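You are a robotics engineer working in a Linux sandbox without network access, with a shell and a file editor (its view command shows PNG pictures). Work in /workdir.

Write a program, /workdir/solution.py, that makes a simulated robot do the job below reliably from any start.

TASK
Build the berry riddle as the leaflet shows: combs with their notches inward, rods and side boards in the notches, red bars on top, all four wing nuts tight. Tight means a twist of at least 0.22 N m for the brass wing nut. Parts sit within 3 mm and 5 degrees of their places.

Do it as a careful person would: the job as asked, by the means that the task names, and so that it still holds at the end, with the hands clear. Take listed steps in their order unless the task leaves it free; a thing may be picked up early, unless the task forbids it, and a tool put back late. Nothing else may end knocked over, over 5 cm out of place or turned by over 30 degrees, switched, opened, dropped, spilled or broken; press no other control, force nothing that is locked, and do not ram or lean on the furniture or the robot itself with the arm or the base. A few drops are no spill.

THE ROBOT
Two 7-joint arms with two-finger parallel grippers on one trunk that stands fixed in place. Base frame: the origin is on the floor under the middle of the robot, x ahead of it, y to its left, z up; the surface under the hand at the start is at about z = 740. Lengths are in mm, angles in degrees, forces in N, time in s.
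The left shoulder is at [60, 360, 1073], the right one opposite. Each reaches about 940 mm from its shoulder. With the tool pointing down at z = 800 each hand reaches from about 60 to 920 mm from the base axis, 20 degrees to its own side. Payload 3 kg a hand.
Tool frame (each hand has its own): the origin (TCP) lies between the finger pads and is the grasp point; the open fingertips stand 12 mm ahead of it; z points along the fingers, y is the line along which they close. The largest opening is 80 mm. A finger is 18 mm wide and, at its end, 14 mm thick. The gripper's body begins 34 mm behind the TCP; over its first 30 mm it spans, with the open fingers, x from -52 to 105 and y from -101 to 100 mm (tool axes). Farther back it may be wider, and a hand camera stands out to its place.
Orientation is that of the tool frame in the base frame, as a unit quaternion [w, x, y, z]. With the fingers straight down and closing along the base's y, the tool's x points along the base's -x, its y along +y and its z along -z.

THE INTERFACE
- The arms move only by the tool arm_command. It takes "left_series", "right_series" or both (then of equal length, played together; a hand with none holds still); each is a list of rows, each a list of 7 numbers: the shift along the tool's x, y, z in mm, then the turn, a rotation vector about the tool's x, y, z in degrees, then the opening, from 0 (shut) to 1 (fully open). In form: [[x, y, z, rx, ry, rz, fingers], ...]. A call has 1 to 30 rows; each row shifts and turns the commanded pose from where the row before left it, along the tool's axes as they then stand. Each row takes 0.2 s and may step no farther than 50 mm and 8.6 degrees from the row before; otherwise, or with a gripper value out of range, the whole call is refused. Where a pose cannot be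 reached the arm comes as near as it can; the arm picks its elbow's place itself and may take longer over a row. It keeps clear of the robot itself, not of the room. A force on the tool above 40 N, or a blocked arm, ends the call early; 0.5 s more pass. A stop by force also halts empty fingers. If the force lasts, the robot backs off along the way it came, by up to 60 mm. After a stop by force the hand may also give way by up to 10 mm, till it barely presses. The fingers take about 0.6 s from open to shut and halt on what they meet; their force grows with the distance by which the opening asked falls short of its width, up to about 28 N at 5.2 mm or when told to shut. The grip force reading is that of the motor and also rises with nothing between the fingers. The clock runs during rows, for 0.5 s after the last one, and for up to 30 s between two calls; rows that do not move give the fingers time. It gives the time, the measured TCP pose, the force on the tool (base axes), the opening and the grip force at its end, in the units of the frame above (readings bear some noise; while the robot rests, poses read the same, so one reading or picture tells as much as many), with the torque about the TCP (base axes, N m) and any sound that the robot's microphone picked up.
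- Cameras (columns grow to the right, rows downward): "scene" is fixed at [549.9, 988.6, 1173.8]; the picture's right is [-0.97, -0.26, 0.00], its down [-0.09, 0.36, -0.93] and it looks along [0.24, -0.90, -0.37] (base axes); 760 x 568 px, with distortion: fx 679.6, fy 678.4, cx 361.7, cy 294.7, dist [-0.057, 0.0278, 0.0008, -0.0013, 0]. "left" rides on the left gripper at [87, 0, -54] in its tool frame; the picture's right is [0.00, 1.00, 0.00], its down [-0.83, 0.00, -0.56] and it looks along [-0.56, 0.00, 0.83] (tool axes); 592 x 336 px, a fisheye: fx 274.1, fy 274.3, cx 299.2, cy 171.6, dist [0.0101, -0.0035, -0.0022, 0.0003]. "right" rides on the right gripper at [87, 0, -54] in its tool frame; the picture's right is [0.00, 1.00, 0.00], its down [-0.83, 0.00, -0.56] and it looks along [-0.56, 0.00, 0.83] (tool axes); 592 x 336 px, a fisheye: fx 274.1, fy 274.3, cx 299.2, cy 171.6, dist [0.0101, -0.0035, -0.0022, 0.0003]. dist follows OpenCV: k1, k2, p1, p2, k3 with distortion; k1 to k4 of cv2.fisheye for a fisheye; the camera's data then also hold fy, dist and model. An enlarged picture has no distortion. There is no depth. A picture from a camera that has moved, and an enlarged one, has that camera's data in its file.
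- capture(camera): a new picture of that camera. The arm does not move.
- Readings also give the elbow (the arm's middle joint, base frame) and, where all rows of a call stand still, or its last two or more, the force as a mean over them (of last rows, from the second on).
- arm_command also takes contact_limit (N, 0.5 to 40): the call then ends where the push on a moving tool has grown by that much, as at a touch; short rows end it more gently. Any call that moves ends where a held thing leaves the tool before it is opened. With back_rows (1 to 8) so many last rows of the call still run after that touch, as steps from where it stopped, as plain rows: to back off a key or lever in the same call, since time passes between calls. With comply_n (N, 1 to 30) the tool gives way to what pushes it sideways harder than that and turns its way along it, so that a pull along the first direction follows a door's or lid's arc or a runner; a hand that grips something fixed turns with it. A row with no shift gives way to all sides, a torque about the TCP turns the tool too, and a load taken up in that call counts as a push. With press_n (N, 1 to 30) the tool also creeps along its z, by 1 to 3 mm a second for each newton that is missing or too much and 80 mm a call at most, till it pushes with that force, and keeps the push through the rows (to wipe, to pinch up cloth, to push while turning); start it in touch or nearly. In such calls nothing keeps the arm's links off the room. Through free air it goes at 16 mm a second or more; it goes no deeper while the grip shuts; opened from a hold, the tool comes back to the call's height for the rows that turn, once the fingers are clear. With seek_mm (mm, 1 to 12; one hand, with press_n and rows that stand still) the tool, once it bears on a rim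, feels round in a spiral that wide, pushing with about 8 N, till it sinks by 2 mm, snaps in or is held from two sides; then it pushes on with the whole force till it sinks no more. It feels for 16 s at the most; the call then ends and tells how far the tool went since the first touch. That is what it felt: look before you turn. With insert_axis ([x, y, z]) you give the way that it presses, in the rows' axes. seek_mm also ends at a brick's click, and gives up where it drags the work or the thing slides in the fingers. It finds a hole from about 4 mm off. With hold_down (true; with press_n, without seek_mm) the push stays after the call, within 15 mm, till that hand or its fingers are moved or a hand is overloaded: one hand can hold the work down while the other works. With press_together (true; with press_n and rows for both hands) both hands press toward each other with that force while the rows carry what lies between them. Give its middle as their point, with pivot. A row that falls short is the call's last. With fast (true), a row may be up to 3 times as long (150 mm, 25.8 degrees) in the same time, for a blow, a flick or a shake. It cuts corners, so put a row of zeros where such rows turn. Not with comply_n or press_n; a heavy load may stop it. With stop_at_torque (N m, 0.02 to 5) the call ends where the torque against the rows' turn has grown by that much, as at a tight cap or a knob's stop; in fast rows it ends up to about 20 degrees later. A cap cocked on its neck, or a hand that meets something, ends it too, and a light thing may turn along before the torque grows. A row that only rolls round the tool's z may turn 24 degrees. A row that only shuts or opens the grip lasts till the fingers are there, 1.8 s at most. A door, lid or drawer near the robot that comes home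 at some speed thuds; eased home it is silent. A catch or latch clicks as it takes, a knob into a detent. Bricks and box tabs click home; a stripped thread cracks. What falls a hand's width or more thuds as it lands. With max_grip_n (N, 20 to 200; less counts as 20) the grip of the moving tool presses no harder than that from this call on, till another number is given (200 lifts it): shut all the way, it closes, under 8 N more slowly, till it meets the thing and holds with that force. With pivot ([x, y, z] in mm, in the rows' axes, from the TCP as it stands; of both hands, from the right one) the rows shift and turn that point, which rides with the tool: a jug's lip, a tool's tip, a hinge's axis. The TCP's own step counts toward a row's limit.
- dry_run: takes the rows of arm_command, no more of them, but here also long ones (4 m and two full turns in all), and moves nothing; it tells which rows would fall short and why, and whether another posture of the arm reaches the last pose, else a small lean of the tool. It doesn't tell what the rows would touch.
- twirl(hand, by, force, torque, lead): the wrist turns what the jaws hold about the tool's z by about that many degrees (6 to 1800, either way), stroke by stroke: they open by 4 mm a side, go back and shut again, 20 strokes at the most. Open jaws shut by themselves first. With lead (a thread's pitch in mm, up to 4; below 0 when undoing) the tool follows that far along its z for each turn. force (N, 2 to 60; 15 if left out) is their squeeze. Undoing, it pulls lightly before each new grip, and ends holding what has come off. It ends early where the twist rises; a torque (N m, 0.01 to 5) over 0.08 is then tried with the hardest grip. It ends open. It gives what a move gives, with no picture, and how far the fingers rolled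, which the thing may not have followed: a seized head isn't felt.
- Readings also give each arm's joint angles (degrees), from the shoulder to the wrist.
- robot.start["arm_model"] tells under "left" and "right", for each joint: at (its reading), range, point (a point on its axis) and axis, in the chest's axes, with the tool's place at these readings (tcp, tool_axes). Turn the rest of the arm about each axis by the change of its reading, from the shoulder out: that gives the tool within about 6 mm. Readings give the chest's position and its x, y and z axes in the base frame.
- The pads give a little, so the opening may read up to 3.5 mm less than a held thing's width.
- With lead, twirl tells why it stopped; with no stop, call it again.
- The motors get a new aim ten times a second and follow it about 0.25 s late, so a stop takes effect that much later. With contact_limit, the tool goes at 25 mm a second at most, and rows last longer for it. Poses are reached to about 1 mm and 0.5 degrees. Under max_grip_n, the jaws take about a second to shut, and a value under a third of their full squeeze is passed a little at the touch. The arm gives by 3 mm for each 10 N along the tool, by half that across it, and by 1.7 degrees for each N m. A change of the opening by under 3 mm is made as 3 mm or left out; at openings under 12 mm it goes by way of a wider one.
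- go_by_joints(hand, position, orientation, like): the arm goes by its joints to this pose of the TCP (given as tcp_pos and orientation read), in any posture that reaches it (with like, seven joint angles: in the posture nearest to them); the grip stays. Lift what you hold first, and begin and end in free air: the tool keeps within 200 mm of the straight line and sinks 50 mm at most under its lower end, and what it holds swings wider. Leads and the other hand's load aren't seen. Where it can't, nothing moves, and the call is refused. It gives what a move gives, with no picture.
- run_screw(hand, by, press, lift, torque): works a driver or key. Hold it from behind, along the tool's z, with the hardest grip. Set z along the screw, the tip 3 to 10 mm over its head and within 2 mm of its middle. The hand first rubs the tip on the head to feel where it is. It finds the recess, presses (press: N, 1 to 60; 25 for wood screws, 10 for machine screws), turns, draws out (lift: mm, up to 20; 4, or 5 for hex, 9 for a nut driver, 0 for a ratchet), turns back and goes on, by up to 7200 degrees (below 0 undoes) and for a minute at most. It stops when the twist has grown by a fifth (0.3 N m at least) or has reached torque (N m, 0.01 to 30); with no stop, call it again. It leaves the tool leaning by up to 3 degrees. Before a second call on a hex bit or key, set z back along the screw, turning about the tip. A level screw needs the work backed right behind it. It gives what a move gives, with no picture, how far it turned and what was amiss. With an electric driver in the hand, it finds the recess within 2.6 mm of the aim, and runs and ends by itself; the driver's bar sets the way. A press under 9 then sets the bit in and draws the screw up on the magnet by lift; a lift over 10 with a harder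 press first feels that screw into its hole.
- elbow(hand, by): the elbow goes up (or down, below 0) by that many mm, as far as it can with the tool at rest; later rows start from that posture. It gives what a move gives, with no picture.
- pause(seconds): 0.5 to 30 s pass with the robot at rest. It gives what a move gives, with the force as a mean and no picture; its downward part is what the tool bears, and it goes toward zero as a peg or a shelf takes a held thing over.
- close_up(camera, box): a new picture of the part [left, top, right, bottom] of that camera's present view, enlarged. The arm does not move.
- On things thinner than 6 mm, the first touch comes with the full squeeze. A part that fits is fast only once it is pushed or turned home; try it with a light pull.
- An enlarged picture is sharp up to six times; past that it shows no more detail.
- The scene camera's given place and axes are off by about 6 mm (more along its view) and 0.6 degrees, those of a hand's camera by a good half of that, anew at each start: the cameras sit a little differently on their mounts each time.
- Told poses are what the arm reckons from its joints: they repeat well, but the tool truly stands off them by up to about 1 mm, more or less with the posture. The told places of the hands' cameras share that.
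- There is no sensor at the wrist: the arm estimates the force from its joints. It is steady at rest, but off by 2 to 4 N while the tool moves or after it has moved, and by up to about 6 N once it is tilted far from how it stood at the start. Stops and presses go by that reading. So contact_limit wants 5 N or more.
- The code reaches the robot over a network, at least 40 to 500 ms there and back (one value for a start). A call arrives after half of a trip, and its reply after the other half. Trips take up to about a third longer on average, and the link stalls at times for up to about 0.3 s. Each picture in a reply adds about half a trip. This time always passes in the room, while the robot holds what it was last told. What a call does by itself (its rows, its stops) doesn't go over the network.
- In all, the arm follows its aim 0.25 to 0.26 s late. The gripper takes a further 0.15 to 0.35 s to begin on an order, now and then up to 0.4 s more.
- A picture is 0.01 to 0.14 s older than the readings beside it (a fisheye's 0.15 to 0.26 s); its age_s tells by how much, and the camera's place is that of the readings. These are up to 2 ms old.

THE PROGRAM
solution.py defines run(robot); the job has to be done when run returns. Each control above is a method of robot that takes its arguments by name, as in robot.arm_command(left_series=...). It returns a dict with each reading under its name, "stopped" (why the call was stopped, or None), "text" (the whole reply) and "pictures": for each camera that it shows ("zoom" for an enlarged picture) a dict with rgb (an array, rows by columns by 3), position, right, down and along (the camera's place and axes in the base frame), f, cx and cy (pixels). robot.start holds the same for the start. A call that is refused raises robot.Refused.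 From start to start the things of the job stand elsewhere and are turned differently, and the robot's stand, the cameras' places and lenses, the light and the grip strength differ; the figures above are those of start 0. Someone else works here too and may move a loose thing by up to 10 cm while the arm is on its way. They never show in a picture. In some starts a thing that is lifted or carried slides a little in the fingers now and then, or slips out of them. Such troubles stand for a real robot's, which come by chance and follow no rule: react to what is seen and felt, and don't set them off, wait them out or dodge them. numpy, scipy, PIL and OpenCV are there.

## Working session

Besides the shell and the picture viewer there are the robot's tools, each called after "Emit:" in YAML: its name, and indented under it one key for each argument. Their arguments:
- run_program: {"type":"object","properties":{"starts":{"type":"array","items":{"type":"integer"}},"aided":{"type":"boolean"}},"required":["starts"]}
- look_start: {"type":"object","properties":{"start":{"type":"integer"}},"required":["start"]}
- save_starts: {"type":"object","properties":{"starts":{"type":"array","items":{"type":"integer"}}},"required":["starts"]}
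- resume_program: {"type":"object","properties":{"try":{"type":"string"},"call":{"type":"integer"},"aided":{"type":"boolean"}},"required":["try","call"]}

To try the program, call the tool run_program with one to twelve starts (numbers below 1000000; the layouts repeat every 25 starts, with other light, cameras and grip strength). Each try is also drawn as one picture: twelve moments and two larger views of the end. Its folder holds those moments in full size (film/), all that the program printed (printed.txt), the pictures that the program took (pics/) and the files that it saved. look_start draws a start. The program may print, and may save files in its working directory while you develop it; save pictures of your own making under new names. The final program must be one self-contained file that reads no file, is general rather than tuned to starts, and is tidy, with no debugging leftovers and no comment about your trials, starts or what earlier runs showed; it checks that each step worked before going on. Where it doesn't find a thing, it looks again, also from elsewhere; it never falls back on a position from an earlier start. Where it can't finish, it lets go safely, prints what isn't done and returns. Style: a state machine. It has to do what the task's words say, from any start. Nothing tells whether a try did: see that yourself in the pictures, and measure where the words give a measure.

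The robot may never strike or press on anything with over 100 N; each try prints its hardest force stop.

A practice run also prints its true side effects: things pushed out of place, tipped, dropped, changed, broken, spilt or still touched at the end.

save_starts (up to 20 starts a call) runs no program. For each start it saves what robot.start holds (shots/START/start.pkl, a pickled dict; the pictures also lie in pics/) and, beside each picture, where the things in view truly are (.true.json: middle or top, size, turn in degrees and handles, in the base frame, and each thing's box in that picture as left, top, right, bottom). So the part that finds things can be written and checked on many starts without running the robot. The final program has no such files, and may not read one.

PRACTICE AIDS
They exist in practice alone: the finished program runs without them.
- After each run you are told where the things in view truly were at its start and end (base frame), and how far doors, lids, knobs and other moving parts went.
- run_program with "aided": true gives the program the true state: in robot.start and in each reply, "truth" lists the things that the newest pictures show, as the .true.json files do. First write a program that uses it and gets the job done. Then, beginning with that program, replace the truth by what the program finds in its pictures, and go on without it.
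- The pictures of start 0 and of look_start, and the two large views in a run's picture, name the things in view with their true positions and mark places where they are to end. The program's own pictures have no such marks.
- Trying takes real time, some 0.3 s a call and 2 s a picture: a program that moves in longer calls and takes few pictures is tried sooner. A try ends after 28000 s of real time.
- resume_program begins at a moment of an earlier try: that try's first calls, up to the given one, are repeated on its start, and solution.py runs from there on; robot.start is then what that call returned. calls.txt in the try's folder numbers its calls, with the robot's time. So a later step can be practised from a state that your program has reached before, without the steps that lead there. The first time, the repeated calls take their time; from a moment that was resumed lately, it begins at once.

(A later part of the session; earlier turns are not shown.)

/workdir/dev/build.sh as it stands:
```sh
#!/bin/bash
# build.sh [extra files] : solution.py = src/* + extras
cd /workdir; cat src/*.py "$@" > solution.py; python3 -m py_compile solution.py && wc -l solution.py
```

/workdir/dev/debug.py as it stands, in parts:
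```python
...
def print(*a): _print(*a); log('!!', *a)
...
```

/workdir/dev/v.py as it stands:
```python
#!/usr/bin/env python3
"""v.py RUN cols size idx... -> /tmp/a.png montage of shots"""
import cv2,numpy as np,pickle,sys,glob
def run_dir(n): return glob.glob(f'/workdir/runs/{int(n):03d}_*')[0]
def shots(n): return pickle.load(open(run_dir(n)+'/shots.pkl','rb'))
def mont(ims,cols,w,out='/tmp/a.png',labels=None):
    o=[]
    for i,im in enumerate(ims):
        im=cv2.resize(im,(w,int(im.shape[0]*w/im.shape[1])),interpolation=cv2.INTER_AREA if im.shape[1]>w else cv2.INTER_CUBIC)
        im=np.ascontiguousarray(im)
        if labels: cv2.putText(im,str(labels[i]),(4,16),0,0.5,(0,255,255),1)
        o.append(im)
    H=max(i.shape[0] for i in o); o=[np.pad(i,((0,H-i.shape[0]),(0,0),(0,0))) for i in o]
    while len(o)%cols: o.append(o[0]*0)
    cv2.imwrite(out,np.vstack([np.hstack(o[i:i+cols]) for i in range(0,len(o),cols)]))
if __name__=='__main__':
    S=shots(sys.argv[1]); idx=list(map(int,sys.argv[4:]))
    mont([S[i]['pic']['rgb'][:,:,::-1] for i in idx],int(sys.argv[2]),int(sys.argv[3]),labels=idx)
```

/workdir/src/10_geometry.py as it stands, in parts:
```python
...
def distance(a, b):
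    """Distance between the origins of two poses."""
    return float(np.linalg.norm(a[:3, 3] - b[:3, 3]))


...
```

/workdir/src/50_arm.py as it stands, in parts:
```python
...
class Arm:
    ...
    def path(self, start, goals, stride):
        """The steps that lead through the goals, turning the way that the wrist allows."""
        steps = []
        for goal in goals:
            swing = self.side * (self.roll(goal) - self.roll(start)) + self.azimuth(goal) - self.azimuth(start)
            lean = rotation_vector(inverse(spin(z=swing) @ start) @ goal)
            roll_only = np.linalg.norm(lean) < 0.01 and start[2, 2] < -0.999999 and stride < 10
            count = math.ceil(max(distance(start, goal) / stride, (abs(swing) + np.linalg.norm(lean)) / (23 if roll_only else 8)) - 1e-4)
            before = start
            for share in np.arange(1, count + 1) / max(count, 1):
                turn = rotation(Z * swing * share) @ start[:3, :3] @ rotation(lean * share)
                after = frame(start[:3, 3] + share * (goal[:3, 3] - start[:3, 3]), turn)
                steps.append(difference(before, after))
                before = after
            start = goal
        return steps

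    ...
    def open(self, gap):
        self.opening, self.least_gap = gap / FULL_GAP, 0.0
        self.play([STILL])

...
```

```bash
cd /workdir; cat dev/exp1.py; tail -30 runs/018_start0/calls.txt | cut -c1-260; ls runs/018_start0; tail -50 runs/018_start0/log.txt | cut -c1-200
```

```text
RESUME = ('/workdir/runs/014_start0', 468, 'TIGHTEN')
def _tighten(self):
    arm = self.move.arm; R = arm.robot
    def rep(tag): log(tag, _p(arm.pose)[:3], 'h%.1f' % heading(arm.pose), 'aim %.1f %.1f' % (arm.aim[2,3], heading(arm.aim)), 'F', arm.force, 'Tz', arm.reading('wrist_torque')[2], 'gap', arm.gap)
    def pic():
        v = arm.look(apply(arm.pose, corners(box(-14, 14, -14, 14, -5, 28))))
        _G['quiet'] = 1; f = max((fit([v], NUT, v.tool @ shift(0,0,14) @ spin(x=180) @ spin(z=a), [2,1,4,0,0,15], [0.3,.5,4,0.1,0.1,30]) for a in (0, 22, 40)), key=lambda f: f.support); log('   nut', _p(f.pose), 'rel %.1f' % wrap(yaw_of(f.pose) - heading(v.tool), 180), '%.2f' % f.support); return f.pose[2, 3]
    def back():
        arm.opening = 0.6
        arm.play([STILL] + [[0,0,0,0,0,-22.5]]*8 + [STILL]*2)
        assert 13 < arm.grip(0) < 17
    arm.play([[0,0,0,0,0,-20]]*4 + [STILL]*3); rep('pre')
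    arm.go(raised(arm.aim, -10.5), stride=2); rep('down')
    for k in range(11):
        arm.play([[0,0,0,0,0,22.5]]*8 + [STILL]*2); rep('roll'); back()
    pic()
    for k in range(4):
        for i in range(12):
            arm.play([[0,0,0,0,0,5]]*3 + [STILL]*2); rep('more')
            T = abs(arm.reading('wrist_torque')[2])
            if i % 6 == 5 or T > .17: pic()
            if T > 0.7 or not 13 < arm.gap < 19: break
        else:
            back(); continue
        break
    pic(); arm.grip(48); rep('open'); pic()
    return State.FINISH
Job.tighten = _tighten
503 958.1 s arm_command
504 958.4 s close_up
505 960.5 s arm_command
506 962.2 s arm_command
507 964.0 s arm_command
508 965.8 s arm_command
509 967.5 s arm_command
510 969.3 s arm_command
511 969.5 s close_up
512 971.5 s arm_command
513 973.2 s arm_command
514 975.0 s arm_command
515 977.5 s arm_command
516 979.4 s arm_command
517 981.1 s arm_command
518 981.4 s close_up
519 985.8 s arm_command
520 987.7 s arm_command
521 989.4 s arm_command
522 991.2 s arm_command
523 992.9 s arm_command
524 994.7 s arm_command
525 995.0 s close_up
526 997.0 s arm_command
527 997.2 s close_up
528 999.3 s arm_command
529 999.5 s close_up
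530 1000.0 s close_up
531 1001.6 s arm_command
532 1001.9 s close_up
calls.txt
film
film.png
log.txt
pics
printed.txt
solution.py
states.pk
views.pk
    grip 0.0 -> 15.5
roll [597.2 116.4 834.8] h-10.6 aim 834.7 -10.4 F [-0.9 -3.8  0.6] Tz -0.05 gap 15.5
    grip 0.0 -> 15.5
roll [597.2 116.4 834.5] h-10.4 aim 834.7 -10.4 F [ 1.  -1.1  0.1] Tz 0.08 gap 15.5
    grip 0.0 -> 15.5
roll [597.  116.3 834.2] h-10.6 aim 834.7 -10.4 F [-0.1 -0.1  0.4] Tz -0.06 gap 15.5
    grip 0.0 -> 15.5
roll [597.2 116.8 834.4] h-10.8 aim 834.7 -10.4 F [ 0.7  0.  -0.2] Tz 0.0 gap 14.9
    grip 0.0 -> 14.5
roll [597.5 116.6 835. ] h-10.4 aim 834.7 -10.4 F [-0.8 -1.4  0.2] Tz 0.05 gap 14.5
    grip 0.0 -> 14.9
roll [596.6 116.5 833.9] h-10.4 aim 834.7 -10.4 F [ 1.4 -0.4 -0.7] Tz 0.0 gap 14.9
    grip 0.0 -> 14.9
roll [596.9 116.6 835. ] h-10.4 aim 834.7 -10.4 F [-1.8 -0.2 -0.9] Tz -0.04 gap 14.9
    grip 0.0 -> 14.9
roll [597.  116.6 834.4] h-10.6 aim 834.7 -10.4 F [-2.9 -1.  -0.9] Tz 0.05 gap 14.9
    grip 0.0 -> 14.9
roll [597.5 117.  834.2] h-10.7 aim 834.7 -10.4 F [-1.7  0.8  1.2] Tz -0.02 gap 14.9
    grip 0.0 -> 14.5
   nut [596.93 116.75 819.06  12.77   0.66] rel 23.3 0.38
more [597.4 117.  834.7] h154.5 aim 834.7 154.6 F [1.3 0.1 0.2] Tz 0.03 gap 14.5
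more [597.4 116.9 834.7] h139.6 aim 834.7 139.6 F [0.8 0.2 0.4] Tz -0.1 gap 14.5
more [597.4 116.9 834.6] h124.2 aim 834.7 124.6 F [ 0.1 -1.  -0.4] Tz 0.09 gap 14.5
more [597.4 117.  834.6] h109.4 aim 834.7 109.6 F [-1.3  0.3  0. ] Tz -0.04 gap 14.5
more [597.5 116.9 834.6] h94.5 aim 834.7 94.6 F [-0.1 -0.9  0. ] Tz -0.01 gap 14.5
more [597.5 116.9 834.5] h79.7 aim 834.7 79.7 F [-0.4 -1.3  0.6] Tz -0.16 gap 14.5
   nut [597.07 117.   818.49 -76.51   0.88] rel 23.8 0.39
more [597.5 117.  834.5] h64.4 aim 834.7 64.7 F [0.9 0.2 1.1] Tz -0.12 gap 14.5
more [597.5 116.9 834.4] h49.5 aim 834.7 49.7 F [-0.7 -1.2 -0.1] Tz -0.04 gap 14.5
more [597.5 116.9 834.4] h34.6 aim 834.7 34.7 F [ 0.5 -0.1 -1.1] Tz -0.03 gap 14.5
more [597.4 116.8 834.4] h19.5 aim 834.7 19.7 F [ 0.7 -0.2 -1.4] Tz -0.06 gap 14.5
more [597.6 116.9 834.5] h4.6 aim 834.7 4.7 F [-0.8 -1.   0.2] Tz -0.07 gap 14.5
more [597.4 116.8 834.5] h-10.4 aim 834.7 -10.4 F [-0.3 -0.5 -1.8] Tz -0.03 gap 14.5
   nut [ 597.36  117.19  818.49 -166.72    0.72] rel 23.8 0.50
    grip 0.0 -> 14.5
more [597.5 117.2 835.3] h154.2 aim 834.7 154.6 F [ 0.5  0.4 -0.2] Tz 0.06 gap 14.5
more [597.5 117.3 835.3] h139.7 aim 834.7 139.6 F [-0.6 -1.6 -0.8] Tz 0.08 gap 14.5
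more [597.6 117.2 835.3] h124.8 aim 834.7 124.6 F [ 0.1 -0.4 -0.3] Tz 0.09 gap 14.5
more [597.6 117.3 835.3] h109.7 aim 834.7 109.6 F [ 1.5  4.2 -0.3] Tz 0.28 gap 14.9
   nut [597.06 117.43 818.21 -39.79   0.83] rel 30.5 0.46
more [597.6 117.2 835.2] h95.1 aim 834.7 94.6 F [ 0.  -0.6  0.8] Tz 0.62 gap 15.2
   nut [596.99 117.29 819.34 -53.4    0.98] rel 31.6 0.33
more [597.6 117.2 835.2] h80.3 aim 834.7 79.7 F [ 1.9 -0.4 -1. ] Tz 0.76 gap 15.5
   nut [597.21 117.14 818.48 -66.66   0.76] rel 32.9 0.51
   nut [597.24 117.15 818.42 -66.83   0.78] rel 32.8 0.51
    grip 48.0 -> 48.5
open [597.6 117.2 835.2] h79.2 aim 834.7 79.7 F [ 0.4 -1.2 -1.3] Tz 0.03 gap 48.5
   nut [596.89 117.6  817.97 -67.2    0.76] rel 33.6 0.41
FINISH c532 t1002 r157
END c532 t1002 r157 {'left': array([ 2.7 ,  0.89,  8.97, -0.06, -0.04,  0.1 ]), 'right': array([ 1.29,  1.95,  4.28,  0.16, -0.1 , -0.35])}
```

```bash
cd /workdir; cat > solution.py <<'EOF'
def run(robot):
    for row in ([0,0,0.1,0,0,22.5],[0,0,1.3,0,0,-22.5],[0.1,0,0,0,0,22.5],[0,0,0,0.1,0,-22.5],[1,1,3,0,0,22.5],[0,0,0,1,0,-22.5],[0,0,9,0,0,22.5]):
        try:
            r = robot.arm_command(left_series=[row+[1.0]]); print(row, 'ok', r['time'])
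        except robot.Refused as e: print(row, 'refused', e)
    print(r['text'])
EOF
```

```text
(no output)
```

Emit:
run_program:
  starts: [0]
  aided: true

```text
start 0: the program ran to its end; ended at 5 s after 7 calls; force stops 0; side effects: none; picture: runs/019_start0/film.png
truly, at the start (base frame, mm): riddle base middle [838.0, -4.0, 785.0], turned -72.0 degrees; birch rod middle [825.0, 480.0, 746.0], turned -19.0 degrees; birch rod middle [770.0, 388.0, 758.0], turned 0.0 degrees; birch rod middle [770.0, 347.0, 758.0], turned 0.0 degrees; birch rod middle [770.0, 304.0, 758.0], turned 0.0 degrees; birch rod middle [770.0, 263.0, 758.0], turned 0.0 degrees; birch rod middle [770.0, 222.0, 758.0], turned 0.0 degrees; birch rod middle [770.0, 183.0, 758.0], turned 0.0 degrees; notched comb middle [800.0, -193.0, 750.0], turned -86.0 degrees; side board middle [631.0, 22.0, 759.0], turned -79.0 degrees; clamp bar middle [815.0, -286.0, 753.0], turned -90.0 degrees; notched comb middle [820.0, -241.0, 750.0], turned 90.0 degrees; side board middle [678.0, -30.0, 759.0], turned -90.0 degrees; clamp bar middle [878.0, -379.0, 753.0], turned -55.0 degrees; brass wing nut middle [609.0, -181.0, 750.0], turned -18.0 degrees; brass wing nut middle [659.0, -246.0, 750.0], turned -3.0 degrees
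truly, at the end (base frame, mm): riddle base middle [838.0, -4.0, 785.0], turned -72.0 degrees; birch rod middle [825.0, 480.0, 746.0], turned -19.0 degrees; birch rod middle [770.0, 388.0, 758.0], turned 0.0 degrees; birch rod middle [770.0, 347.0, 758.0], turned 0.0 degrees; birch rod middle [770.0, 304.0, 758.0], turned 0.0 degrees; birch rod middle [770.0, 263.0, 758.0], turned 0.0 degrees; birch rod middle [770.0, 222.0, 758.0], turned 0.0 degrees; birch rod middle [770.0, 183.0, 758.0], turned 0.0 degrees; notched comb middle [800.0, -193.0, 750.0], turned -86.0 degrees; side board middle [631.0, 22.0, 759.0], turned -79.0 degrees; clamp bar middle [815.0, -286.0, 753.0], turned -90.0 degrees; notched comb middle [820.0, -241.0, 750.0], turned 90.0 degrees; side board middle [678.0, -30.0, 759.0], turned -90.0 degrees; clamp bar middle [878.0, -379.0, 753.0], turned -55.0 degrees; brass wing nut middle [609.0, -181.0, 750.0], turned -18.0 degrees; brass wing nut middle [659.0, -246.0, 750.0], turned -3.0 degrees
[0, 0, 0.1, 0, 0, 22.5] ok 0.9
[0, 0, 1.3, 0, 0, -22.5] ok 1.9
[0.1, 0, 0, 0, 0, 22.5] ok 2.8
[0, 0, 0, 0.1, 0, -22.5] ok 3.7
[1, 1, 3, 0, 0, 22.5] refused row 1 steps farther than a row can; nothing moved
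[0, 0, 0, 1, 0, -22.5] ok 4.9
[0, 0, 9, 0, 0, 22.5] refused row 1 steps farther than a row can; nothing moved
time: 4.9
left_tcp_pos: [488.0, 232.0, 1090.0]
left_orientation: [0.001, -0.2, 0.98, -0.008]
left_wrist_force: [-1.1, -2.4, 1.0]
left_wrist_torque: [0.39, -0.05, 0.14]
left_finger_gap: 79.9
left_gripper_force: 0.0
left_joint angles: [5.6, -18.8, 10.0, 135.7, 4.5, 62.4, 36.0]
left_elbow: [33.9, 348.0, 1398.0]
right_tcp_pos: [550.9, -278.9, 1019.1]
right_orientation: [0.0, 0.0, 1.0, 0.0]
right_wrist_force: [0.2, -0.2, 0.2]
right_wrist_torque: [0.04, 0.02, -0.02]
right_finger_gap: 79.9
right_gripper_force: 0.0
right_joint angles: [4.9, -4.9, 4.5, 132.5, 0.5, 52.4, 9.0]
right_elbow: [114.0, -349.1, 1394.9]
left joints allow a turn about the tool's z of: [290.0, -90.0]
chest position: [-0.0, 0.1, 1073.2]
chest axes: [[1.0, 0.0, 0.0002], [0.0, 1.0, 0.0], [-0.0002, 0.0, 1.0]]
```

```bash
cd /workdir; python3 - <<'EOF'
p='src/50_arm.py'; s=open(p).read()
old=s[s.index("            roll_only = "):s.index("            before = start")]
new='''            count = max(distance(start, goal) / stride, (abs(swing) + np.linalg.norm(lean)) / 8)
            if start[2, 2] < -0.9999 and np.linalg.norm(lean) < 0.5:   # a row that only rolls may be longer
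                count = min(count, max(distance(start, goal) / min(stride, 1.0), abs(swing) / 23))
            count = math.ceil(count - 1e-4)
'''
s=s.replace(old,new); open(p,'w').write(s)
EOF
dev/build.sh dev/debug.py; python3 -m pyflakes solution.py 2>&1 | head
```

```text
1895 solution.py
python3.13: No module named pyflakes
```

Emit:
run_program:
  starts: [1]

```text
start 1: the program ran to its end; ended at 1385 s after 741 calls; force stops 0; side effects: none; picture: runs/020_start1/film.png
truly, at the start (base frame, mm): riddle base middle [831.0, 17.0, 785.0], turned -97.0 degrees; birch rod middle [763.0, 466.0, 746.0], turned -3.0 degrees; birch rod middle [778.0, 388.0, 758.0], turned 0.0 degrees; birch rod middle [770.0, 347.0, 758.0], turned 0.0 degrees; birch rod middle [770.0, 304.0, 758.0], turned 0.0 degrees; birch rod middle [770.0, 263.0, 758.0], turned 0.0 degrees; birch rod middle [770.0, 222.0, 758.0], turned 0.0 degrees; birch rod middle [770.0, 183.0, 758.0], turned 0.0 degrees; notched comb middle [806.0, -191.0, 750.0], turned -90.0 degrees; side board middle [614.0, -93.0, 759.0], turned -90.0 degrees; clamp bar middle [814.0, -298.0, 753.0], turned -88.0 degrees; notched comb middle [818.0, -247.0, 750.0], turned 88.0 degrees; side board middle [666.0, -36.0, 759.0], turned -79.0 degrees; clamp bar middle [875.0, -398.0, 753.0], turned -69.0 degrees; brass wing nut middle [654.0, -222.0, 750.0], turned 1.0 degrees; brass wing nut middle [655.0, -266.0, 750.0], turned 0.0 degrees
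truly, at the end (base frame, mm): riddle base middle [681.0, 3.0, 785.0], turned -90.0 degrees; birch rod middle [731.0, 3.0, 786.0], turned -90.0 degrees; birch rod middle [697.0, 3.0, 786.0], turned -90.0 degrees; birch rod middle [663.0, 3.0, 786.0], turned -90.0 degrees; birch rod middle [629.0, 3.0, 786.0], turned -90.0 degrees; birch rod middle [714.0, 2.0, 786.0], turned -90.0 degrees; birch rod middle [646.0, 2.0, 786.0], turned 90.0 degrees; birch rod middle [680.0, 2.0, 786.0], turned 90.0 degrees; notched comb middle [680.0, -116.0, 782.0], turned -90.0 degrees; side board middle [746.0, 3.0, 799.0], turned -90.0 degrees; clamp bar middle [680.0, -116.0, 805.0], turned -90.0 degrees; notched comb middle [680.0, 122.0, 782.0], turned 90.0 degrees; side board middle [614.0, 2.0, 799.0], turned -90.0 degrees; clamp bar middle [681.0, 121.0, 824.0], turned -90.0 degrees; brass wing nut middle [660.0, -196.0, 750.0], turned 91.0 degrees; brass wing nut middle [655.0, -266.0, 750.0], turned 0.0 degrees
PICK: the comb is not where it was
CHECK: the rod does not lie home
APPROACH: the base is not where it was
CHECK: the base is not where it was
APPROACH: the base is not where it was
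APPROACH: the base is not where it was
APPROACH: the base is not where it was
APPROACH: the base is not where it was
APPROACH: the base is not where it was
APPROACH: the base is not where it was
APPROACH: the base is not where it was
CHECK: the base is not where it was
no way is found to fetch the next part
Not done: a bar is not in its place.
Not done: a nut is not in its place.
Not done: a nut is not in its place.
Not done: a nut is not in its place.
Not done: a nut is not in its place.
```

```bash
cd /workdir; grep -n "^[A-Z!]" runs/020_start1/log.txt | cut -c1-200 | awk '{printf "%s | ", ($1 ~ /PICK|!!|DRAW/) ? $0 : $1" "$2} /CHOOSE|RECOVER/ {print ""}' | cut -c1-420; cat dev/show.py; cat dev/lib.py
```

```text
1:CALIBRATE c0 | 8:CALIBRATE c11 | 15:SURVEY c22 | 19:CHOOSE c31 | 
20:PICK c31 t66 r58 right nut at [ 654.02 -221.45  740.      2.21    0.  ] to [ 660. -196.  740.   90.    0.] grasp [ 0.   0.  13.6] gap 28.5 short 0 | 30:PARK c42 | 35:CHOOSE c50 | 
36:PICK c50 t120 r80 right board at [613.96 -93.72 740.    89.72   0.  ] to [ 670. -436.  740.   90.    0.] grasp [-38.    0.   33.5] gap 20 short 0 | 45:PARK c60 | 51:CHOOSE c68 | 
52:PICK c68 t146 r97 left board at [666.17 -35.52 740.   101.06   0.  ] to [600. 296. 740.  90.   0.] grasp [-38.    0.   33.5] gap 20 short 0 | 61:PARK c79 | 67:CHOOSE c87 | 
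68:DRAW_BASE c87 t178 r114 left base at [830.48  17.22 740.01  83.21   0.  ] to [679.   0. 740.  90.   0.] grasp [ 0. 89. 29.] gap 28 short 0.0 | 79:SURVEY c99 | 83:CHOOSE c108 | 
84:PICK c108 t218 r154 right comb at [ 806.85 -191.23  740.03    0.37    0.  ] to [ 680.87 -115.21  772.     -0.03    0.  ] grasp [-36.53   0.     8.31] gap 36 short 0 | 89:!! PICK: the comb is not where it was | 90:RECOVER c112 | 
91:SURVEY c113 | 95:CHOOSE c123 | 
96:PICK c123 t268 r189 right comb at [ 818.87 -246.5   740.    178.29    0.  ] to [681.02 120.59 772.02 179.95   0.  ] grasp [-34.   0.  15.] gap 33.0 short 0 | 105:APPROACH c134 | 109:AIM c136 | 113:ENTER c139 | 116:SEAT c141 | 119:CHECK c146 | 126:CHOOSE c148 | 
127:PICK c148 t329 r217 right comb at [ 807.65 -160.87  740.02   -0.83    0.  ] to [ 681.25 -115.28  771.99    0.07    0.  ] grasp [-36.53   0.     8.31] gap 36 short 0 | 137:APPROACH c158 | 142:AIM c160 | 147:ENTER c163 | 150:SEAT c165 | 153:CHECK c170 | 161:CHOOSE c172 | 
162:PICK c172 t371 r241 left rod at [762.82 466.38 746.   177.     0.  ] to [732.55   3.05 786.01  90.24   0.  ] grasp [-38.    0.    8.2] gap 24 short 0 | 171:APPROACH c183 | 177:AIM c185 | 181:ENTER c188 | 184:SEAT c190 | 186:CHECK c193 | 194:CHOOSE c195 | 
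195:PICK c195 t411 r262 left rod at [778.5  388.22 758.     0.25   0.  ] to [698.25   2.48 786.   -90.07   0.  ] grasp [-38.    0.    8.2] gap 24 short 0 | 204:APPROACH c205 | 210:AIM c207 | 214:ENTER c210 | 217:SEAT c212 | 219:CHECK c215 | 227:CHOOSE c217 | 
228:PICK c217 t445 r284 left rod at [770.17 347.44 758.     0.06   0.  ] to [664.12   2.69 786.   -90.24   0.  ] grasp [-38.    0.    8.2] gap 24 short 0 | 237:APPROACH c227 | 243:AIM c229 | 247:ENTER c232 | 250:SEAT c234 | 252:CHECK c237 | 260:CHOOSE c239 | 
261:PICK c239 t479 r306 left rod at [770.15 304.17 758.     0.05   0.  ] to [630.02   2.75 786.   -90.04   0.  ] grasp [-38.    0.    8.2] gap 24 short 0 | 270:APPROACH c249 | 276:AIM c251 | 280:ENTER c254 | 283:SEAT c256 | 285:CHECK c259 | 293:CHOOSE c261 | 
294:PICK c261 t514 r327 left rod at [770.18 263.09 758.    -0.     0.  ] to [715.1    2.33 786.01 -90.02   0.  ] grasp [-38.    0.    8.2] gap 24 short 11.5 | 303:APPROACH c271 | 309:AIM c273 | 313:ENTER c276 | 316:SEAT c278 | 317:CHECK c280 | 325:CHOOSE c282 | 
326:PICK c282 t547 r347 left rod at [770.12 183.26 758.01   0.09   0.  ] to [681.02   2.61 786.    89.78   0.  ] grasp [-38.    0.    8.2] gap 24 short 11.5 | 335:APPROACH c292 | 341:AIM c294 | 345:ENTER c298 | 348:SEAT c300 | 349:CHECK c302 | 357:!! CHECK: the rod does not lie home | 358:RECOVER c304 | 
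359:REVIEW c304 | 379:SURVEY c308 | 381:CHOOSE c317 | 
382:PICK c317 t603 r392 left rod at [770.31 222.08 758.03   0.05   0.  ] to [646.93   2.47 786.    89.96   0.  ] grasp [-38.    0.    8.2] gap 24 short 11.5 | 391:APPROACH c328 | 397:AIM c330 | 401:ENTER c333 | 404:SEAT c335 | 405:CHECK c337 | 413:CHOOSE c339 | 
414:PICK c339 t648 r416 left board at [599.05 295.31 740.    89.79   0.  ] to [614.92   2.43 780.    89.94   0.  ] grasp [-38.    0.   33.5] gap 20 short 0 | 423:APPROACH c349 | 429:AIM c351 | 433:ENTER c362 | 436:SEAT c364 | 438:CHECK c367 | 446:CHOOSE c369 | 
447:PICK c369 t696 r444 right board at [ 670.68 -435.35  740.     89.93    0.  ] to [747.44   2.43 780.    90.     0.  ] grasp [-38.    0.   33.5] gap 20 short 0 | 456:APPROACH c380 | 462:AIM c382 | 466:ENTER c386 | 469:SEAT c388 | 471:CHECK c391 | 479:CHOOSE c393 | 
480:PICK c393 t735 r467 right bar at [ 814.31 -297.17  740.02    2.09    0.  ] to [ 680.95 -115.64  792.      0.21    0.  ] grasp [-34.   0.  17.] gap 36 short 0 | 489:APPROACH c403 | 492:!! APPROACH: the base is not where it was | 493:RECOVER c405 | 
494:PARK c406 | 497:RECOVER c412 | 
498:REVIEW c413 | 526:SURVEY c417 | 528:CHOOSE c426 | 
529:PICK c426 t794 r505 right bar at [ 814.15 -297.01  740.02    2.33    0.  ] to [ 681.18 -115.54  792.01    0.01    0.  ] grasp [-34.   0.  17.] gap 36 short 0 | 538:APPROACH c437 | 544:AIM c439 | 548:ENTER c442 | 551:SEAT c444 | 553:CHECK c448 | 556:!! CHECK: the base is not where it was | 557:RECOVER c450 | 
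558:REVIEW c450 | 584:SURVEY c454 | 586:CHOOSE c463 | 
587:PICK c463 t860 r550 right bar at [ 874.91 -397.76  740.     21.26    0.  ] to [680.99 120.39 792.01   0.03   0.  ] grasp [-34.   0.  17.] gap 36 short 0 | 596:APPROACH c474 | 599:!! APPROACH: the base is not where it was | 600:RECOVER c476 | 
601:PARK c477 | 604:RECOVER c483 | 
605:REVIEW c484 | 631:SURVEY c488 | 633:CHOOSE c497 | 
634:PICK c497 t924 r591 right bar at [ 875.77 -397.96  740.     21.32    0.  ] to [681.11 120.57 792.     0.02   0.  ] grasp [-34.   0.  17.] gap 36 short 0 | 643:APPROACH c508 | 646:!! APPROACH: the base is not where it was | 647:RECOVER c510 | 
648:PARK c511 | 651:RECOVER c517 | 
652:REVIEW c518 | 678:SURVEY c522 | 680:CHOOSE c531 | 
681:PICK c531 t989 r629 right bar at [ 875.35 -397.61  740.     21.43    0.  ] to [681.13 120.44 792.01   0.03   0.  ] grasp [-34.   0.  17.] gap 36 short 0 | 690:APPROACH c542 | 693:!! APPROACH: the base is not where it was | 694:RECOVER c544 | 
695:PARK c545 | 698:RECOVER c551 | 
699:REVIEW c552 | 725:SURVEY c556 | 727:CHOOSE c565 | 
728:PICK c565 t1052 r665 right bar at [ 876.39 -397.24  740.     21.16    0.  ] to [681.05 120.34 792.01  -0.     0.  ] grasp [-34.   0.  17.] gap 36 short 0 | 737:APPROACH c576 | 740:!! APPROACH: the base is not where it was | 741:RECOVER c578 | 
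742:PARK c579 | 745:RECOVER c585 | 
746:REVIEW c586 | 772:SURVEY c590 | 774:CHOOSE c599 | 
775:PICK c599 t1117 r705 right bar at [ 876.56 -397.03  740.01   21.57    0.  ] to [681.01 120.31 792.01   0.02   0.  ] grasp [-34.   0.  17.] gap 36 short 0 | 784:APPROACH c610 | 787:!! APPROACH: the base is not where it was | 788:RECOVER c612 | 
789:PARK c613 | 792:RECOVER c619 | 
793:REVIEW c620 | 819:SURVEY c624 | 821:CHOOSE c633 | 
822:PICK c633 t1182 r743 right bar at [ 875.69 -396.39  740.     21.64    0.  ] to [680.92 120.31 792.01   0.07   0.  ] grasp [-34.   0.  17.] gap 36 short 0 | 831:APPROACH c644 | 834:!! APPROACH: the base is not where it was | 835:RECOVER c646 | 
836:PARK c647 | 839:RECOVER c653 | 
840:REVIEW c654 | 866:SURVEY c658 | 868:CHOOSE c667 | 
869:PICK c667 t1245 r780 right bar at [ 875.75 -396.66  740.     21.64    0.  ] to [680.96 120.37 792.01  -0.01   0.  ] grasp [-34.   0.  17.] gap 36 short 0 | 878:APPROACH c678 | 881:!! APPROACH: the base is not where it was | 882:RECOVER c680 | 
883:PARK c681 | 886:RECOVER c687 | 
887:REVIEW c688 | 913:SURVEY c692 | 915:CHOOSE c701 | 
916:PICK c701 t1310 r816 right bar at [ 876.4  -395.97  740.     21.92    0.  ] to [680.84 120.38 792.01   0.02   0.  ] grasp [-34.   0.  17.] gap 36 short 0 | 925:APPROACH c712 | 929:AIM c714 | 933:ENTER c719 | 936:SEAT c721 | 939:CHECK c725 | 942:!! CHECK: the base is not where it was | 943:RECOVER c727 | 
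944:REVIEW c727 | 970:SURVEY c731 | 972:CHOOSE c740 | 
973:!! no way is found to fetch the next part | 974:FINISH c740 | 975:!! Not done: a bar is not in its place. | 976:!! Not done: a nut is not in its place. | 977:!! Not done: a nut is not in its place. | 978:!! Not done: a nut is not in its place. | 979:!! Not done: a nut is not in its place. | 980:END c741 | 
from lib import *
V=views(sys.argv[1]); w=int(sys.argv[2]); idx=[int(a) for a in sys.argv[3:]]
mont([draw(V[i],V[i].fits) for i in idx],min(len(idx),1800//w),w,labels=[f'{i} {V[i].state}' for i in idx])
import sys,glob; sys.path.insert(0,'/workdir/dev')
for _f in sorted(glob.glob('/workdir/src/*.py')): exec(compile(open(_f).read(),_f,'exec'))
from v import *
np.set_printoptions(precision=2,suppress=True,linewidth=200)
def draw(view,items,others=(),scale=1,im=None):
    if im is None: im=cv2.resize(view.rgb[:,:,::-1],None,fx=scale,fy=scale,interpolation=cv2.INTER_CUBIC).copy()
    for shape,pose in items:
        s=Scan(view,shape,pose,others)
        if not len(s.points): continue
        pl,w=s.peaks(2)
        for p,a,b in zip(s.pixels,pl,w):
            q=(p+0.5)*scale-0.5
            cv2.circle(im,(int(q[0]*16),int(q[1]*16)),14,(0,255,0) if abs(a)<1.2 and b>.25 else (255,0,255),-1,cv2.LINE_AA,4)
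    return im
def p6(T): return np.r_[T[:3,3],yaw_of(T),tilt_of(T)]
def rect(view,T,u0,u1,v0,v1,s=8,grid=True):
    """picture of the plane z=0 of frame T"""
    us=np.arange(u0,u1,1/s); vs=np.arange(v1,v0,-1/s); U,Vv=np.meshgrid(us,vs)
    px,_=view.project(apply(T,np.c_[U.ravel(),Vv.ravel(),0*U.ravel()]))
    im=cv2.remap(view.rgb[:,:,::-1],px.reshape(*U.shape,2).astype(np.float32),None,cv2.INTER_CUBIC)
    if grid:
        im=im.copy()
        for u in range(int(np.ceil(u0)),int(u1)):
            x=int(round((u-u0)*s)); cv2.line(im,(x,0),(x,10 if u%5==0 else 4),(255,255,255),1)
            if u%10==0: cv2.putText(im,str(u),(x-8,22),0,.35,(0,255,255),1)
        for v in range(int(np.ceil(v0)),int(v1)):
            y=int(round((v1-v)*s)); cv2.line(im,(0,y),(10 if v%5==0 else 4,y),(255,255,255),1)
            if v%10==0: cv2.putText(im,str(v),(12,y+3),0,.35,(0,255,255),1)
    return im
def edges_along(view,T,a,b,w,thr=2.0):
    a=np.array(a,float);b=np.array(b,float);w=np.array(w,float); L=np.linalg.norm(b-a); t=np.arange(0,L,0.05)
    P=a+np.outer(t/L,b-a); P=P[:,None]+np.linspace(-1,1,15)[None,:,None]*w
    px,_=view.project(apply(T,P.reshape(-1,3))); c=sample(view.lab,px.reshape(len(t),15,2)).mean(1)
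    g=np.linalg.norm(ndimage.gaussian_filter1d(c,3,axis=0,order=1),axis=1)*20
    k=np.where((g>thr)&(g>=ndimage.maximum_filter1d(g,21)))[0]; ax=np.argmax(abs(b-a))
    return ' '.join('%.2f(%d)'%(P[i,7,ax],g[i]) for i in k)
import pickle
def load_views(path):
    out,truth=pickle.load(open(path,'rb')); cor={'left':np.eye(4),'right':np.eye(4)}; V=[]
    for tag,d in out:
        v=View.__new__(View); v.__dict__.update(d); v.corrections=cor; v.tag=tag
        v.lab=cv2.cvtColor(cv2.GaussianBlur(v.rgb.astype(np.float32)/255,(0,0),0.7),cv2.COLOR_RGB2Lab); V.append(v)
    return V,truth,cor
NAMES={'riddle base':BASE,'birch rod':ROD,'notched comb':COMB,'side board':BOARD,'clamp bar':BAR,'brass wing nut':NUT}
def true_parts(truth):
    out=[]
    for t in truth:
        if t['name'] not in NAMES: continue
        s=NAMES[t['name']]; x,y,z=t['centre']
        out.append((s,flat_pose(x,y,z if s is ROD else z-t['size'][2]/2,t['yaw']+(90 if s in(COMB,BAR) else 0))))
    return out
SH={s.name:s for s in (BASE,BAR,COMB,ROD,BOARD,NUT,STUD,STUDS)}
def views(run):
    d=glob.glob(f'/workdir/runs/{run}*')[0]; f=open(d+'/views.pk','rb'); V={}
    while True:
        try: e=pickle.load(f)
        except EOFError: return V
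        if isinstance(e,tuple): V[e[0]].fits.append((SH[e[1]],e[2])); continue
        v=LazyView.__new__(LazyView); v.__dict__.update(e); v.fits=[]; V[v.n]=v
class LazyView(View):
    def rgb(self): return cv2.imdecode(self.png,1)
    def lab(self): return cv2.cvtColor(cv2.GaussianBlur(self.rgb.astype(np.float32)/255,(0,0),0.7),cv2.COLOR_RGB2Lab)
def recal(V):
    cor=V[1].corrections={'left':np.eye(4),'right':np.eye(4)}
    for v in V.values(): v.corrections=cor
    for o in (1,6):
        vs=[V[i] for i in range(o,o+5)]; b=Survey(vs[:1]).find({BASE:1},[])[0]
        F=[fit([v],BASE,b.pose,[14,14,7,2,2,2]) for v in vs]
        T,e=calibrate_camera(vs,BASE,flat_pose(*b.pose[:2,3],740,yaw_of(b.pose)),F)
        print([round(f.support,2) for f in F],p6(T),round(e,2),difference(np.eye(4),cor[vs[0].hand]))
import io,zlib,types
class _U(pickle.Unpickler):
    def persistent_load(self,i): return SH[i[1]] if i[0]=='shape' else types.SimpleNamespace(Refused=KeyError) if i[0]=='robot' else KeyError if i[0]=='refused' else globals()[i[1]]
def job_at(run,call,name=None):
    f=open(glob.glob(f'/workdir/runs/{run}*')[0]+'/states.pk','rb')
    while True:
        c,n,b=pickle.load(f)
        if c==call and name in(None,n): return _U(io.BytesIO(zlib.decompress(b))).load()
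def bench_map(B):
    im=np.dstack([B.free*120]*3).astype(np.uint8); im[cells(B.fixed)]=(0,0,255)
    for p in B.parts: im[cells(p.points)]=255
    return im[::-1,::-1]
```

View /workdir/runs/020_start1/film.png

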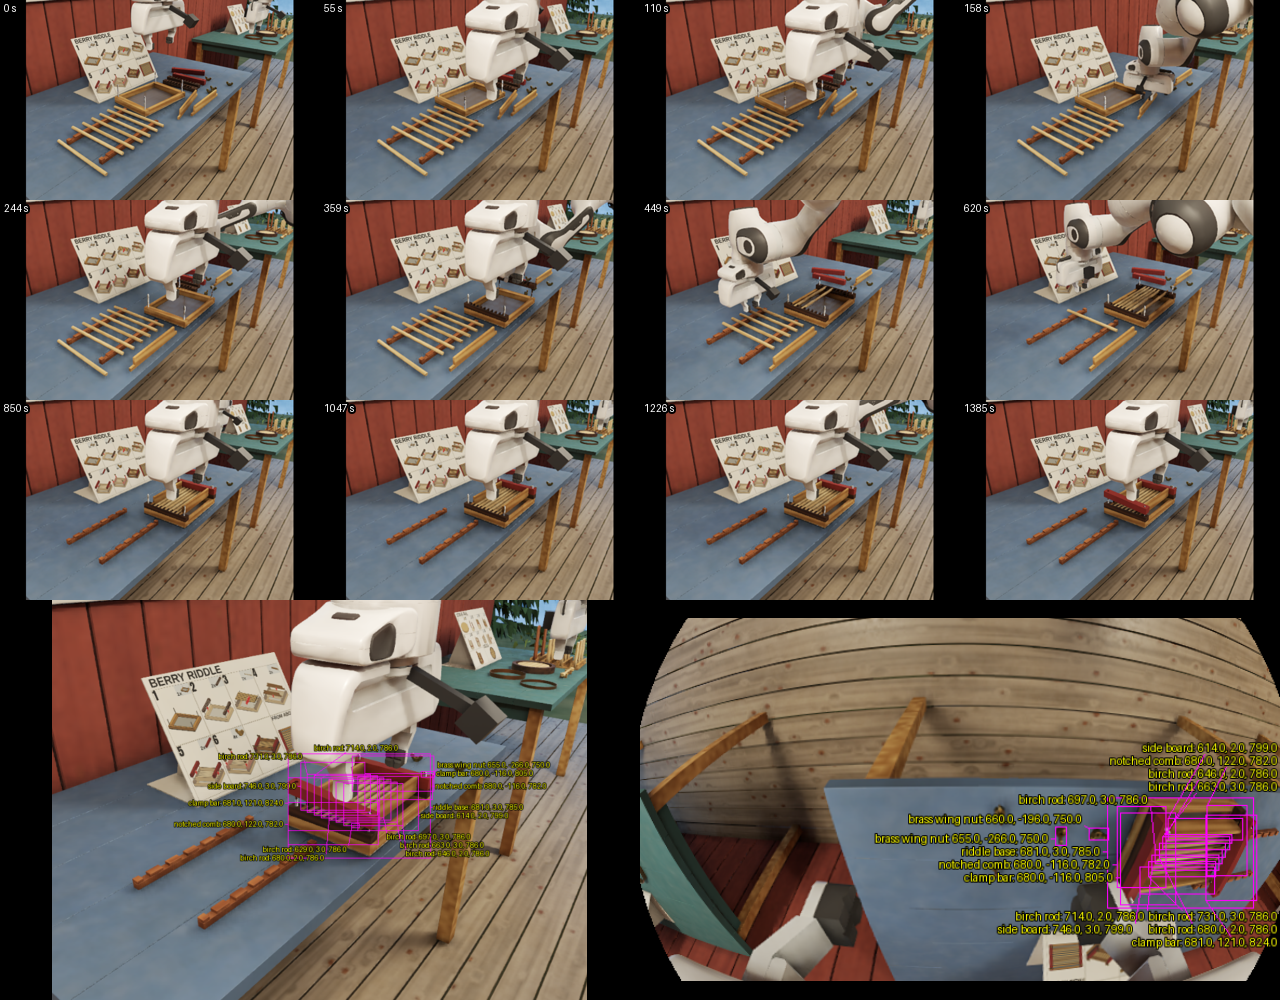

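```bash
cd /workdir; sed -n '105,126p;349,378p;489,492p;538,556p;596,599p;925,969p' runs/020_start1/log.txt | cut -c1-170
```

```text
APPROACH c134 t306 r202
    fit v46 base s0.78 n520 [ 0.33  0.02 -0.19  0.08  0.04  0.08]
    refine v46 base s0.79 n528 [-0.02 -0.08 -0.01  0.    0.    0.02]
    fit v46 studs s0.72 n200 [ 0.17  0.09  0.    0.   -0.   -0.04]
AIM c136 t309 r205
    fit v47 comb s0.73 n155 [ 0.01 -0.08  0.09 -0.05  0.04  0.03]
    fit v47 stud s1.00 n36 [-0.31 -0.19  0.   -0.    0.    0.  ]
    align [ 0.55  0.41 -2.1  -0.24  0.1  -0.24] -> [ 0.55  0.41 -2.1  -0.24  0.1  -0.24] 0
ENTER c139 t314 r209
    sink 14.0 [ 0.13  0.35 -1.93 -0.22  0.06 -0.21] F [-0.2  0.2 -1.9]
    fit v48 comb s0.74 n162 [-0.01 -0.25 -0.06 -0.06 -0.03  0.17]
SEAT c141 t317 r211
    sink 44.9 [ 0.57  0.59 -1.76 -0.23  0.18 -0.09] F [ 0.3 -1.3 -0.8]
    sink 2.3 [ 0.48 -0.19 -1.96 -0.11  0.18 -0.09] F [-1.2 -2.3 -0.3]
CHECK c146 t326 r215
    fit v49 base s0.74 n461 [ 0.01  0.26 -0.31  0.14 -0.    0.  ]
    refine v49 base s0.71 n458 [ 0.16  0.05 -0.01  0.    0.   -0.07]
    fit v49 studs s0.74 n170 [-0.22 -0.32  0.    0.    0.    0.12]
    refine v49 comb s0.79 n315 [ 1.34  0.02 -0.01  0.   -0.   -0.06]
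    refine v49 comb s0.79 n310 [ 0.05 -0.03 -0.11  0.04 -0.01 -0.02]
    fit v49 comb s0.79 n307 [ 0.06 -0.04 -7.61  1.24 -0.3   0.21]
CHOOSE c148 t329 r217
CHECK c302 t579 r367
    fit v98 base s0.90 n356 [ 0.47  0.07  0.4  -0.21 -0.1   0.08]
    refine v98 base s0.90 n355 [-0.11  0.14  0.   -0.   -0.    0.02]
    fit v98 studs s0.77 n114 [ 0.04  0.4   0.   -0.    0.    0.06]
    refine v98 comb s0.77 n85 [-0.09  0.22 -0.    0.   -0.   -0.01]
    refine v98 comb s0.87 n343 [-0.81  0.09  0.01  0.   -0.   -0.12]
    refine v98 rod s0.76 n137 [-0.22  0.12  0.    0.    0.   -0.16]
    fit v98 rod s0.90 n148 [ 0.59  1.   -6.36 -0.    1.94  0.64]
!! CHECK: the rod does not lie home
RECOVER c304 t581 r369
REVIEW c304 t581 r369
    fit v99 base s0.90 n784 [ 0.   -0.13  0.03  0.08 -0.1  -0.16]
    refine v99 base s0.89 n774 [-0.14  0.    0.    0.   -0.    0.  ]
    fit v99 studs s0.70 n227 [ 0.07  0.13  0.    0.   -0.   -0.02]
    refine v99 comb s0.85 n280 [ 0.39 -0.07  0.    0.    0.    0.05]
    refine v99 comb s0.93 n757 [ 0.43  0.14  0.06 -0.   -0.    0.12]
    refine v99 rod s0.91 n462 [-0.18  0.78  0.78  0.    0.   -0.46]
    fit v99 rod s0.91 n455 [-0.12  0.97 -5.69  0.    0.13 -0.51]
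    refine v99 rod s0.98 n439 [ 0.08 -0.14  0.53  0.   -0.   -0.25]
    fit v99 rod s0.98 n440 [ 0.08 -0.2  -6.02  0.   -0.24 -0.29]
    refine v99 rod s0.98 n438 [-0.03 -0.01  0.32  0.    0.01  0.01]
    fit v99 rod s0.98 n440 [-0.03  0.   -6.5   0.   -0.02  0.01]
    refine v99 rod s0.95 n475 [ 0.14  0.08  0.32 -0.   -0.01  0.06]
    fit v99 rod s0.94 n467 [ 0.11  0.14 -6.47  0.   -0.07  0.08]
    refine v99 rod s0.90 n441 [ 0.18 -0.33  0.63  0.   -0.   -0.22]
    fit v99 rod s0.89 n438 [ 0.14 -0.43 -5.98  0.   -0.1  -0.25]
    refine v99 rod s0.91 n396 [-0.52  0.11  0.32 -0.   -0.01  0.06]
    fit v99 rod s0.92 n401 [-0.52  0.12 -6.45  0.    0.04  0.05]
    refine v99 rod s0.06 n30 [ 1.76 -0.08  0.02  0.   -0.   -0.03]
    fit v99 rod s0.27 n139 [ 1.    0.67  6.59 -0.   -0.2   0.01]
APPROACH c403 t752 r476
    fit v129 base s0.52 n162 [-0.12  1.59  1.5   0.01  0.07 -0.18]
    refine v129 base s0.50 n150 [ 0.41 -0.11 -0.    0.    0.   -0.03]
!! APPROACH: the base is not where it was
APPROACH c437 t816 r516
    fit v140 base s0.56 n166 [0.97 0.38 0.19 0.09 0.01 0.12]
    refine v140 base s0.54 n161 [ 0.58  0.09 -0.    0.   -0.   -0.19]
    fit v140 studs s0.68 n135 [-0.35 -0.23  0.    0.    0.    0.11]
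    refine v140 comb s0.82 n198 [-0.59  0.35 -0.01  0.    0.    0.42]
    refine v140 comb s0.72 n215 [ 0.22  0.59 -0.   -0.   -0.   -0.12]
AIM c439 t819 r519
    fit v141 bar s0.85 n145 [-0.05  0.04  0.01  0.07  0.04  0.02]
    fit v141 stud s1.00 n21 [-0.84  0.34  0.   -0.    0.   -0.  ]
    align [ 0.4   0.29 -1.   -0.27  0.2  -0.08] -> [ 0.4   0.29 -1.   -0.27  0.2  -0.08] 0
ENTER c442 t824 r523
    sink 14.0 [ 0.15  0.21 -0.66 -0.32  0.24 -0.1 ] F [-0.5 -1.3  0.3]
    fit v142 bar s0.81 n138 [-0.1   0.04 -0.2   0.06  0.15  0.01]
SEAT c444 t827 r525
    sink 27.2 [ 0.2   0.76 -1.   -0.32  0.12 -0.09] F [ 0.9 -1.  -0.2]
CHECK c448 t835 r530
    fit v143 base s0.52 n141 [-0.64  1.72  1.3   0.03  0.01  0.13]
    refine v143 base s0.48 n127 [ 0.23 -0.1  -0.   -0.   -0.   -0.03]
!! CHECK: the base is not where it was
APPROACH c474 t881 r560
    fit v153 base s0.52 n140 [-0.24  1.94  0.3  -0.11 -0.02  0.  ]
    refine v153 base s0.50 n134 [ 0.17  0.05  0.   -0.    0.    0.01]
!! APPROACH: the base is not where it was
APPROACH c712 t1331 r825
    fit v230 base s0.49 n133 [-0.3   1.82  1.4   0.03  0.06  0.13]
    refine v230 base s0.52 n137 [-0.31 -0.12 -0.   -0.   -0.   -0.03]
    fit v230 studs s0.59 n89 [ 0.38 -2.67  0.    0.    0.   -0.34]
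AIM c714 t1336 r829
    fit v231 bar s0.82 n139 [ 0.05  0.07 -0.3   0.07  0.13  0.12]
    fit v231 stud s1.00 n24 [ 0.19  1.14 -0.   -0.   -0.   -0.  ]
    align [ 0.23  0.69 -2.05 -0.16 -0.08 -0.29] -> [-0.07 -0.11  0.15 -0.16 -0.08  0.17] 2
ENTER c719 t1344 r834
    sink 14.0 [ 0.46  0.47 -1.74 -0.16 -0.11  0.05] F [-0.5 -1.2 -1.2]
    fit v232 bar s0.85 n144 [-0.08  0.05  0.05  0.    0.03  0.06]
SEAT c721 t1347 r837
    stop c723 stopped in row 5 (right hand): the force on the tool changed by as much as was asked; the commanded pose now lies on the row's line, as far along as the too
    sink 25.5 [  0.36   0.17 -19.02  -0.05  -0.34   0.17] F [1.8 0.1 0.4]
CHECK c725 t1354 r840
    fit v233 base s0.44 n101 [-0.49  1.04 -0.44 -0.   -0.06  0.31]
    refine v233 base s0.43 n100 [-0.37  0.03  0.    0.   -0.    0.  ]
!! CHECK: the base is not where it was
RECOVER c727 t1356 r842
REVIEW c727 t1356 r842
    fit v234 base s0.78 n358 [ 0.   -0.53  0.24 -0.05  0.07  0.28]
    refine v234 base s0.75 n340 [ 0.05  0.01  0.   -0.    0.   -0.01]
    fit v234 studs s0.41 n91 [-0.21  0.28  0.    0.   -0.   -0.07]
    refine v234 rod s0.89 n350 [-0.    0.42  0.16  0.   -0.01  0.  ]
    fit v234 rod s0.87 n338 [ 0.03  0.53 -6.52  0.   -0.3   0.09]
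    refine v234 rod s0.93 n365 [-0.   -0.3   0.1   0.    0.01 -0.04]
    fit v234 rod s0.92 n360 [-0.01 -0.31 -6.8   0.    0.13 -0.03]
    refine v234 rod s0.93 n363 [-0.   -0.31  0.17 -0.    0.01 -0.04]
    fit v234 rod s0.92 n366 [-0.02 -0.3  -6.63  0.    0.2  -0.05]
    refine v234 rod s0.59 n249 [-0.   -0.29  0.12  0.    0.01 -0.04]
    fit v234 rod s0.61 n253 [-0.05 -0.13 -6.41  0.    0.37 -0.17]
    refine v234 rod s0.94 n389 [-0.   -0.4   0.16  0.    0.01 -0.01]
    fit v234 rod s0.94 n390 [-0.02 -0.43 -6.65  0.    0.17  0.02]
    refine v234 rod s0.94 n362 [ 0.    0.31  0.11  0.   -0.01 -0.04]
    fit v234 rod s0.93 n361 [ 0.01  0.31 -6.76  0.   -0.14 -0.05]
    refine v234 rod s0.88 n360 [ 0.    0.3   0.14  0.   -0.01 -0.02]
    fit v234 rod s0.87 n361 [ 0.02  0.26 -6.65  0.   -0.18 -0.07]
    refine v234 board s0.94 n446 [ 0.11  0.52  0.14  0.03 -0.   -0.05]
    fit v234 board s0.94 n444 [-1.12  1.92 -6.67  2.02 -0.11  0.02]
    refine v234 board s0.95 n442 [-0.07  0.16  0.1  -0.1   0.   -0.03]
    fit v234 board s0.88 n491 [-0.09 -3.43 -6.79 -5.45  0.01 -0.05]
    refine v234 bar s0.96 n475 [-0.34 -0.01  0.02 -0.    0.   -0.04]
    fit v234 bar s0.96 n474 [-0.33 -0.03 -6.94 -0.02  0.03 -0.03]
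    refine v234 bar s0.17 n51 [ 0.19  0.2   0.01  0.   -0.01  0.15]
    fit v234 bar s0.30 n109 [ 0.06 -0.09  6.65 -4.06 -1.63  0.16]
```

```bash
cd /workdir; ./py dev/show.py 020 600 230 231 232 233 234 235
```

```text
(no output)
```

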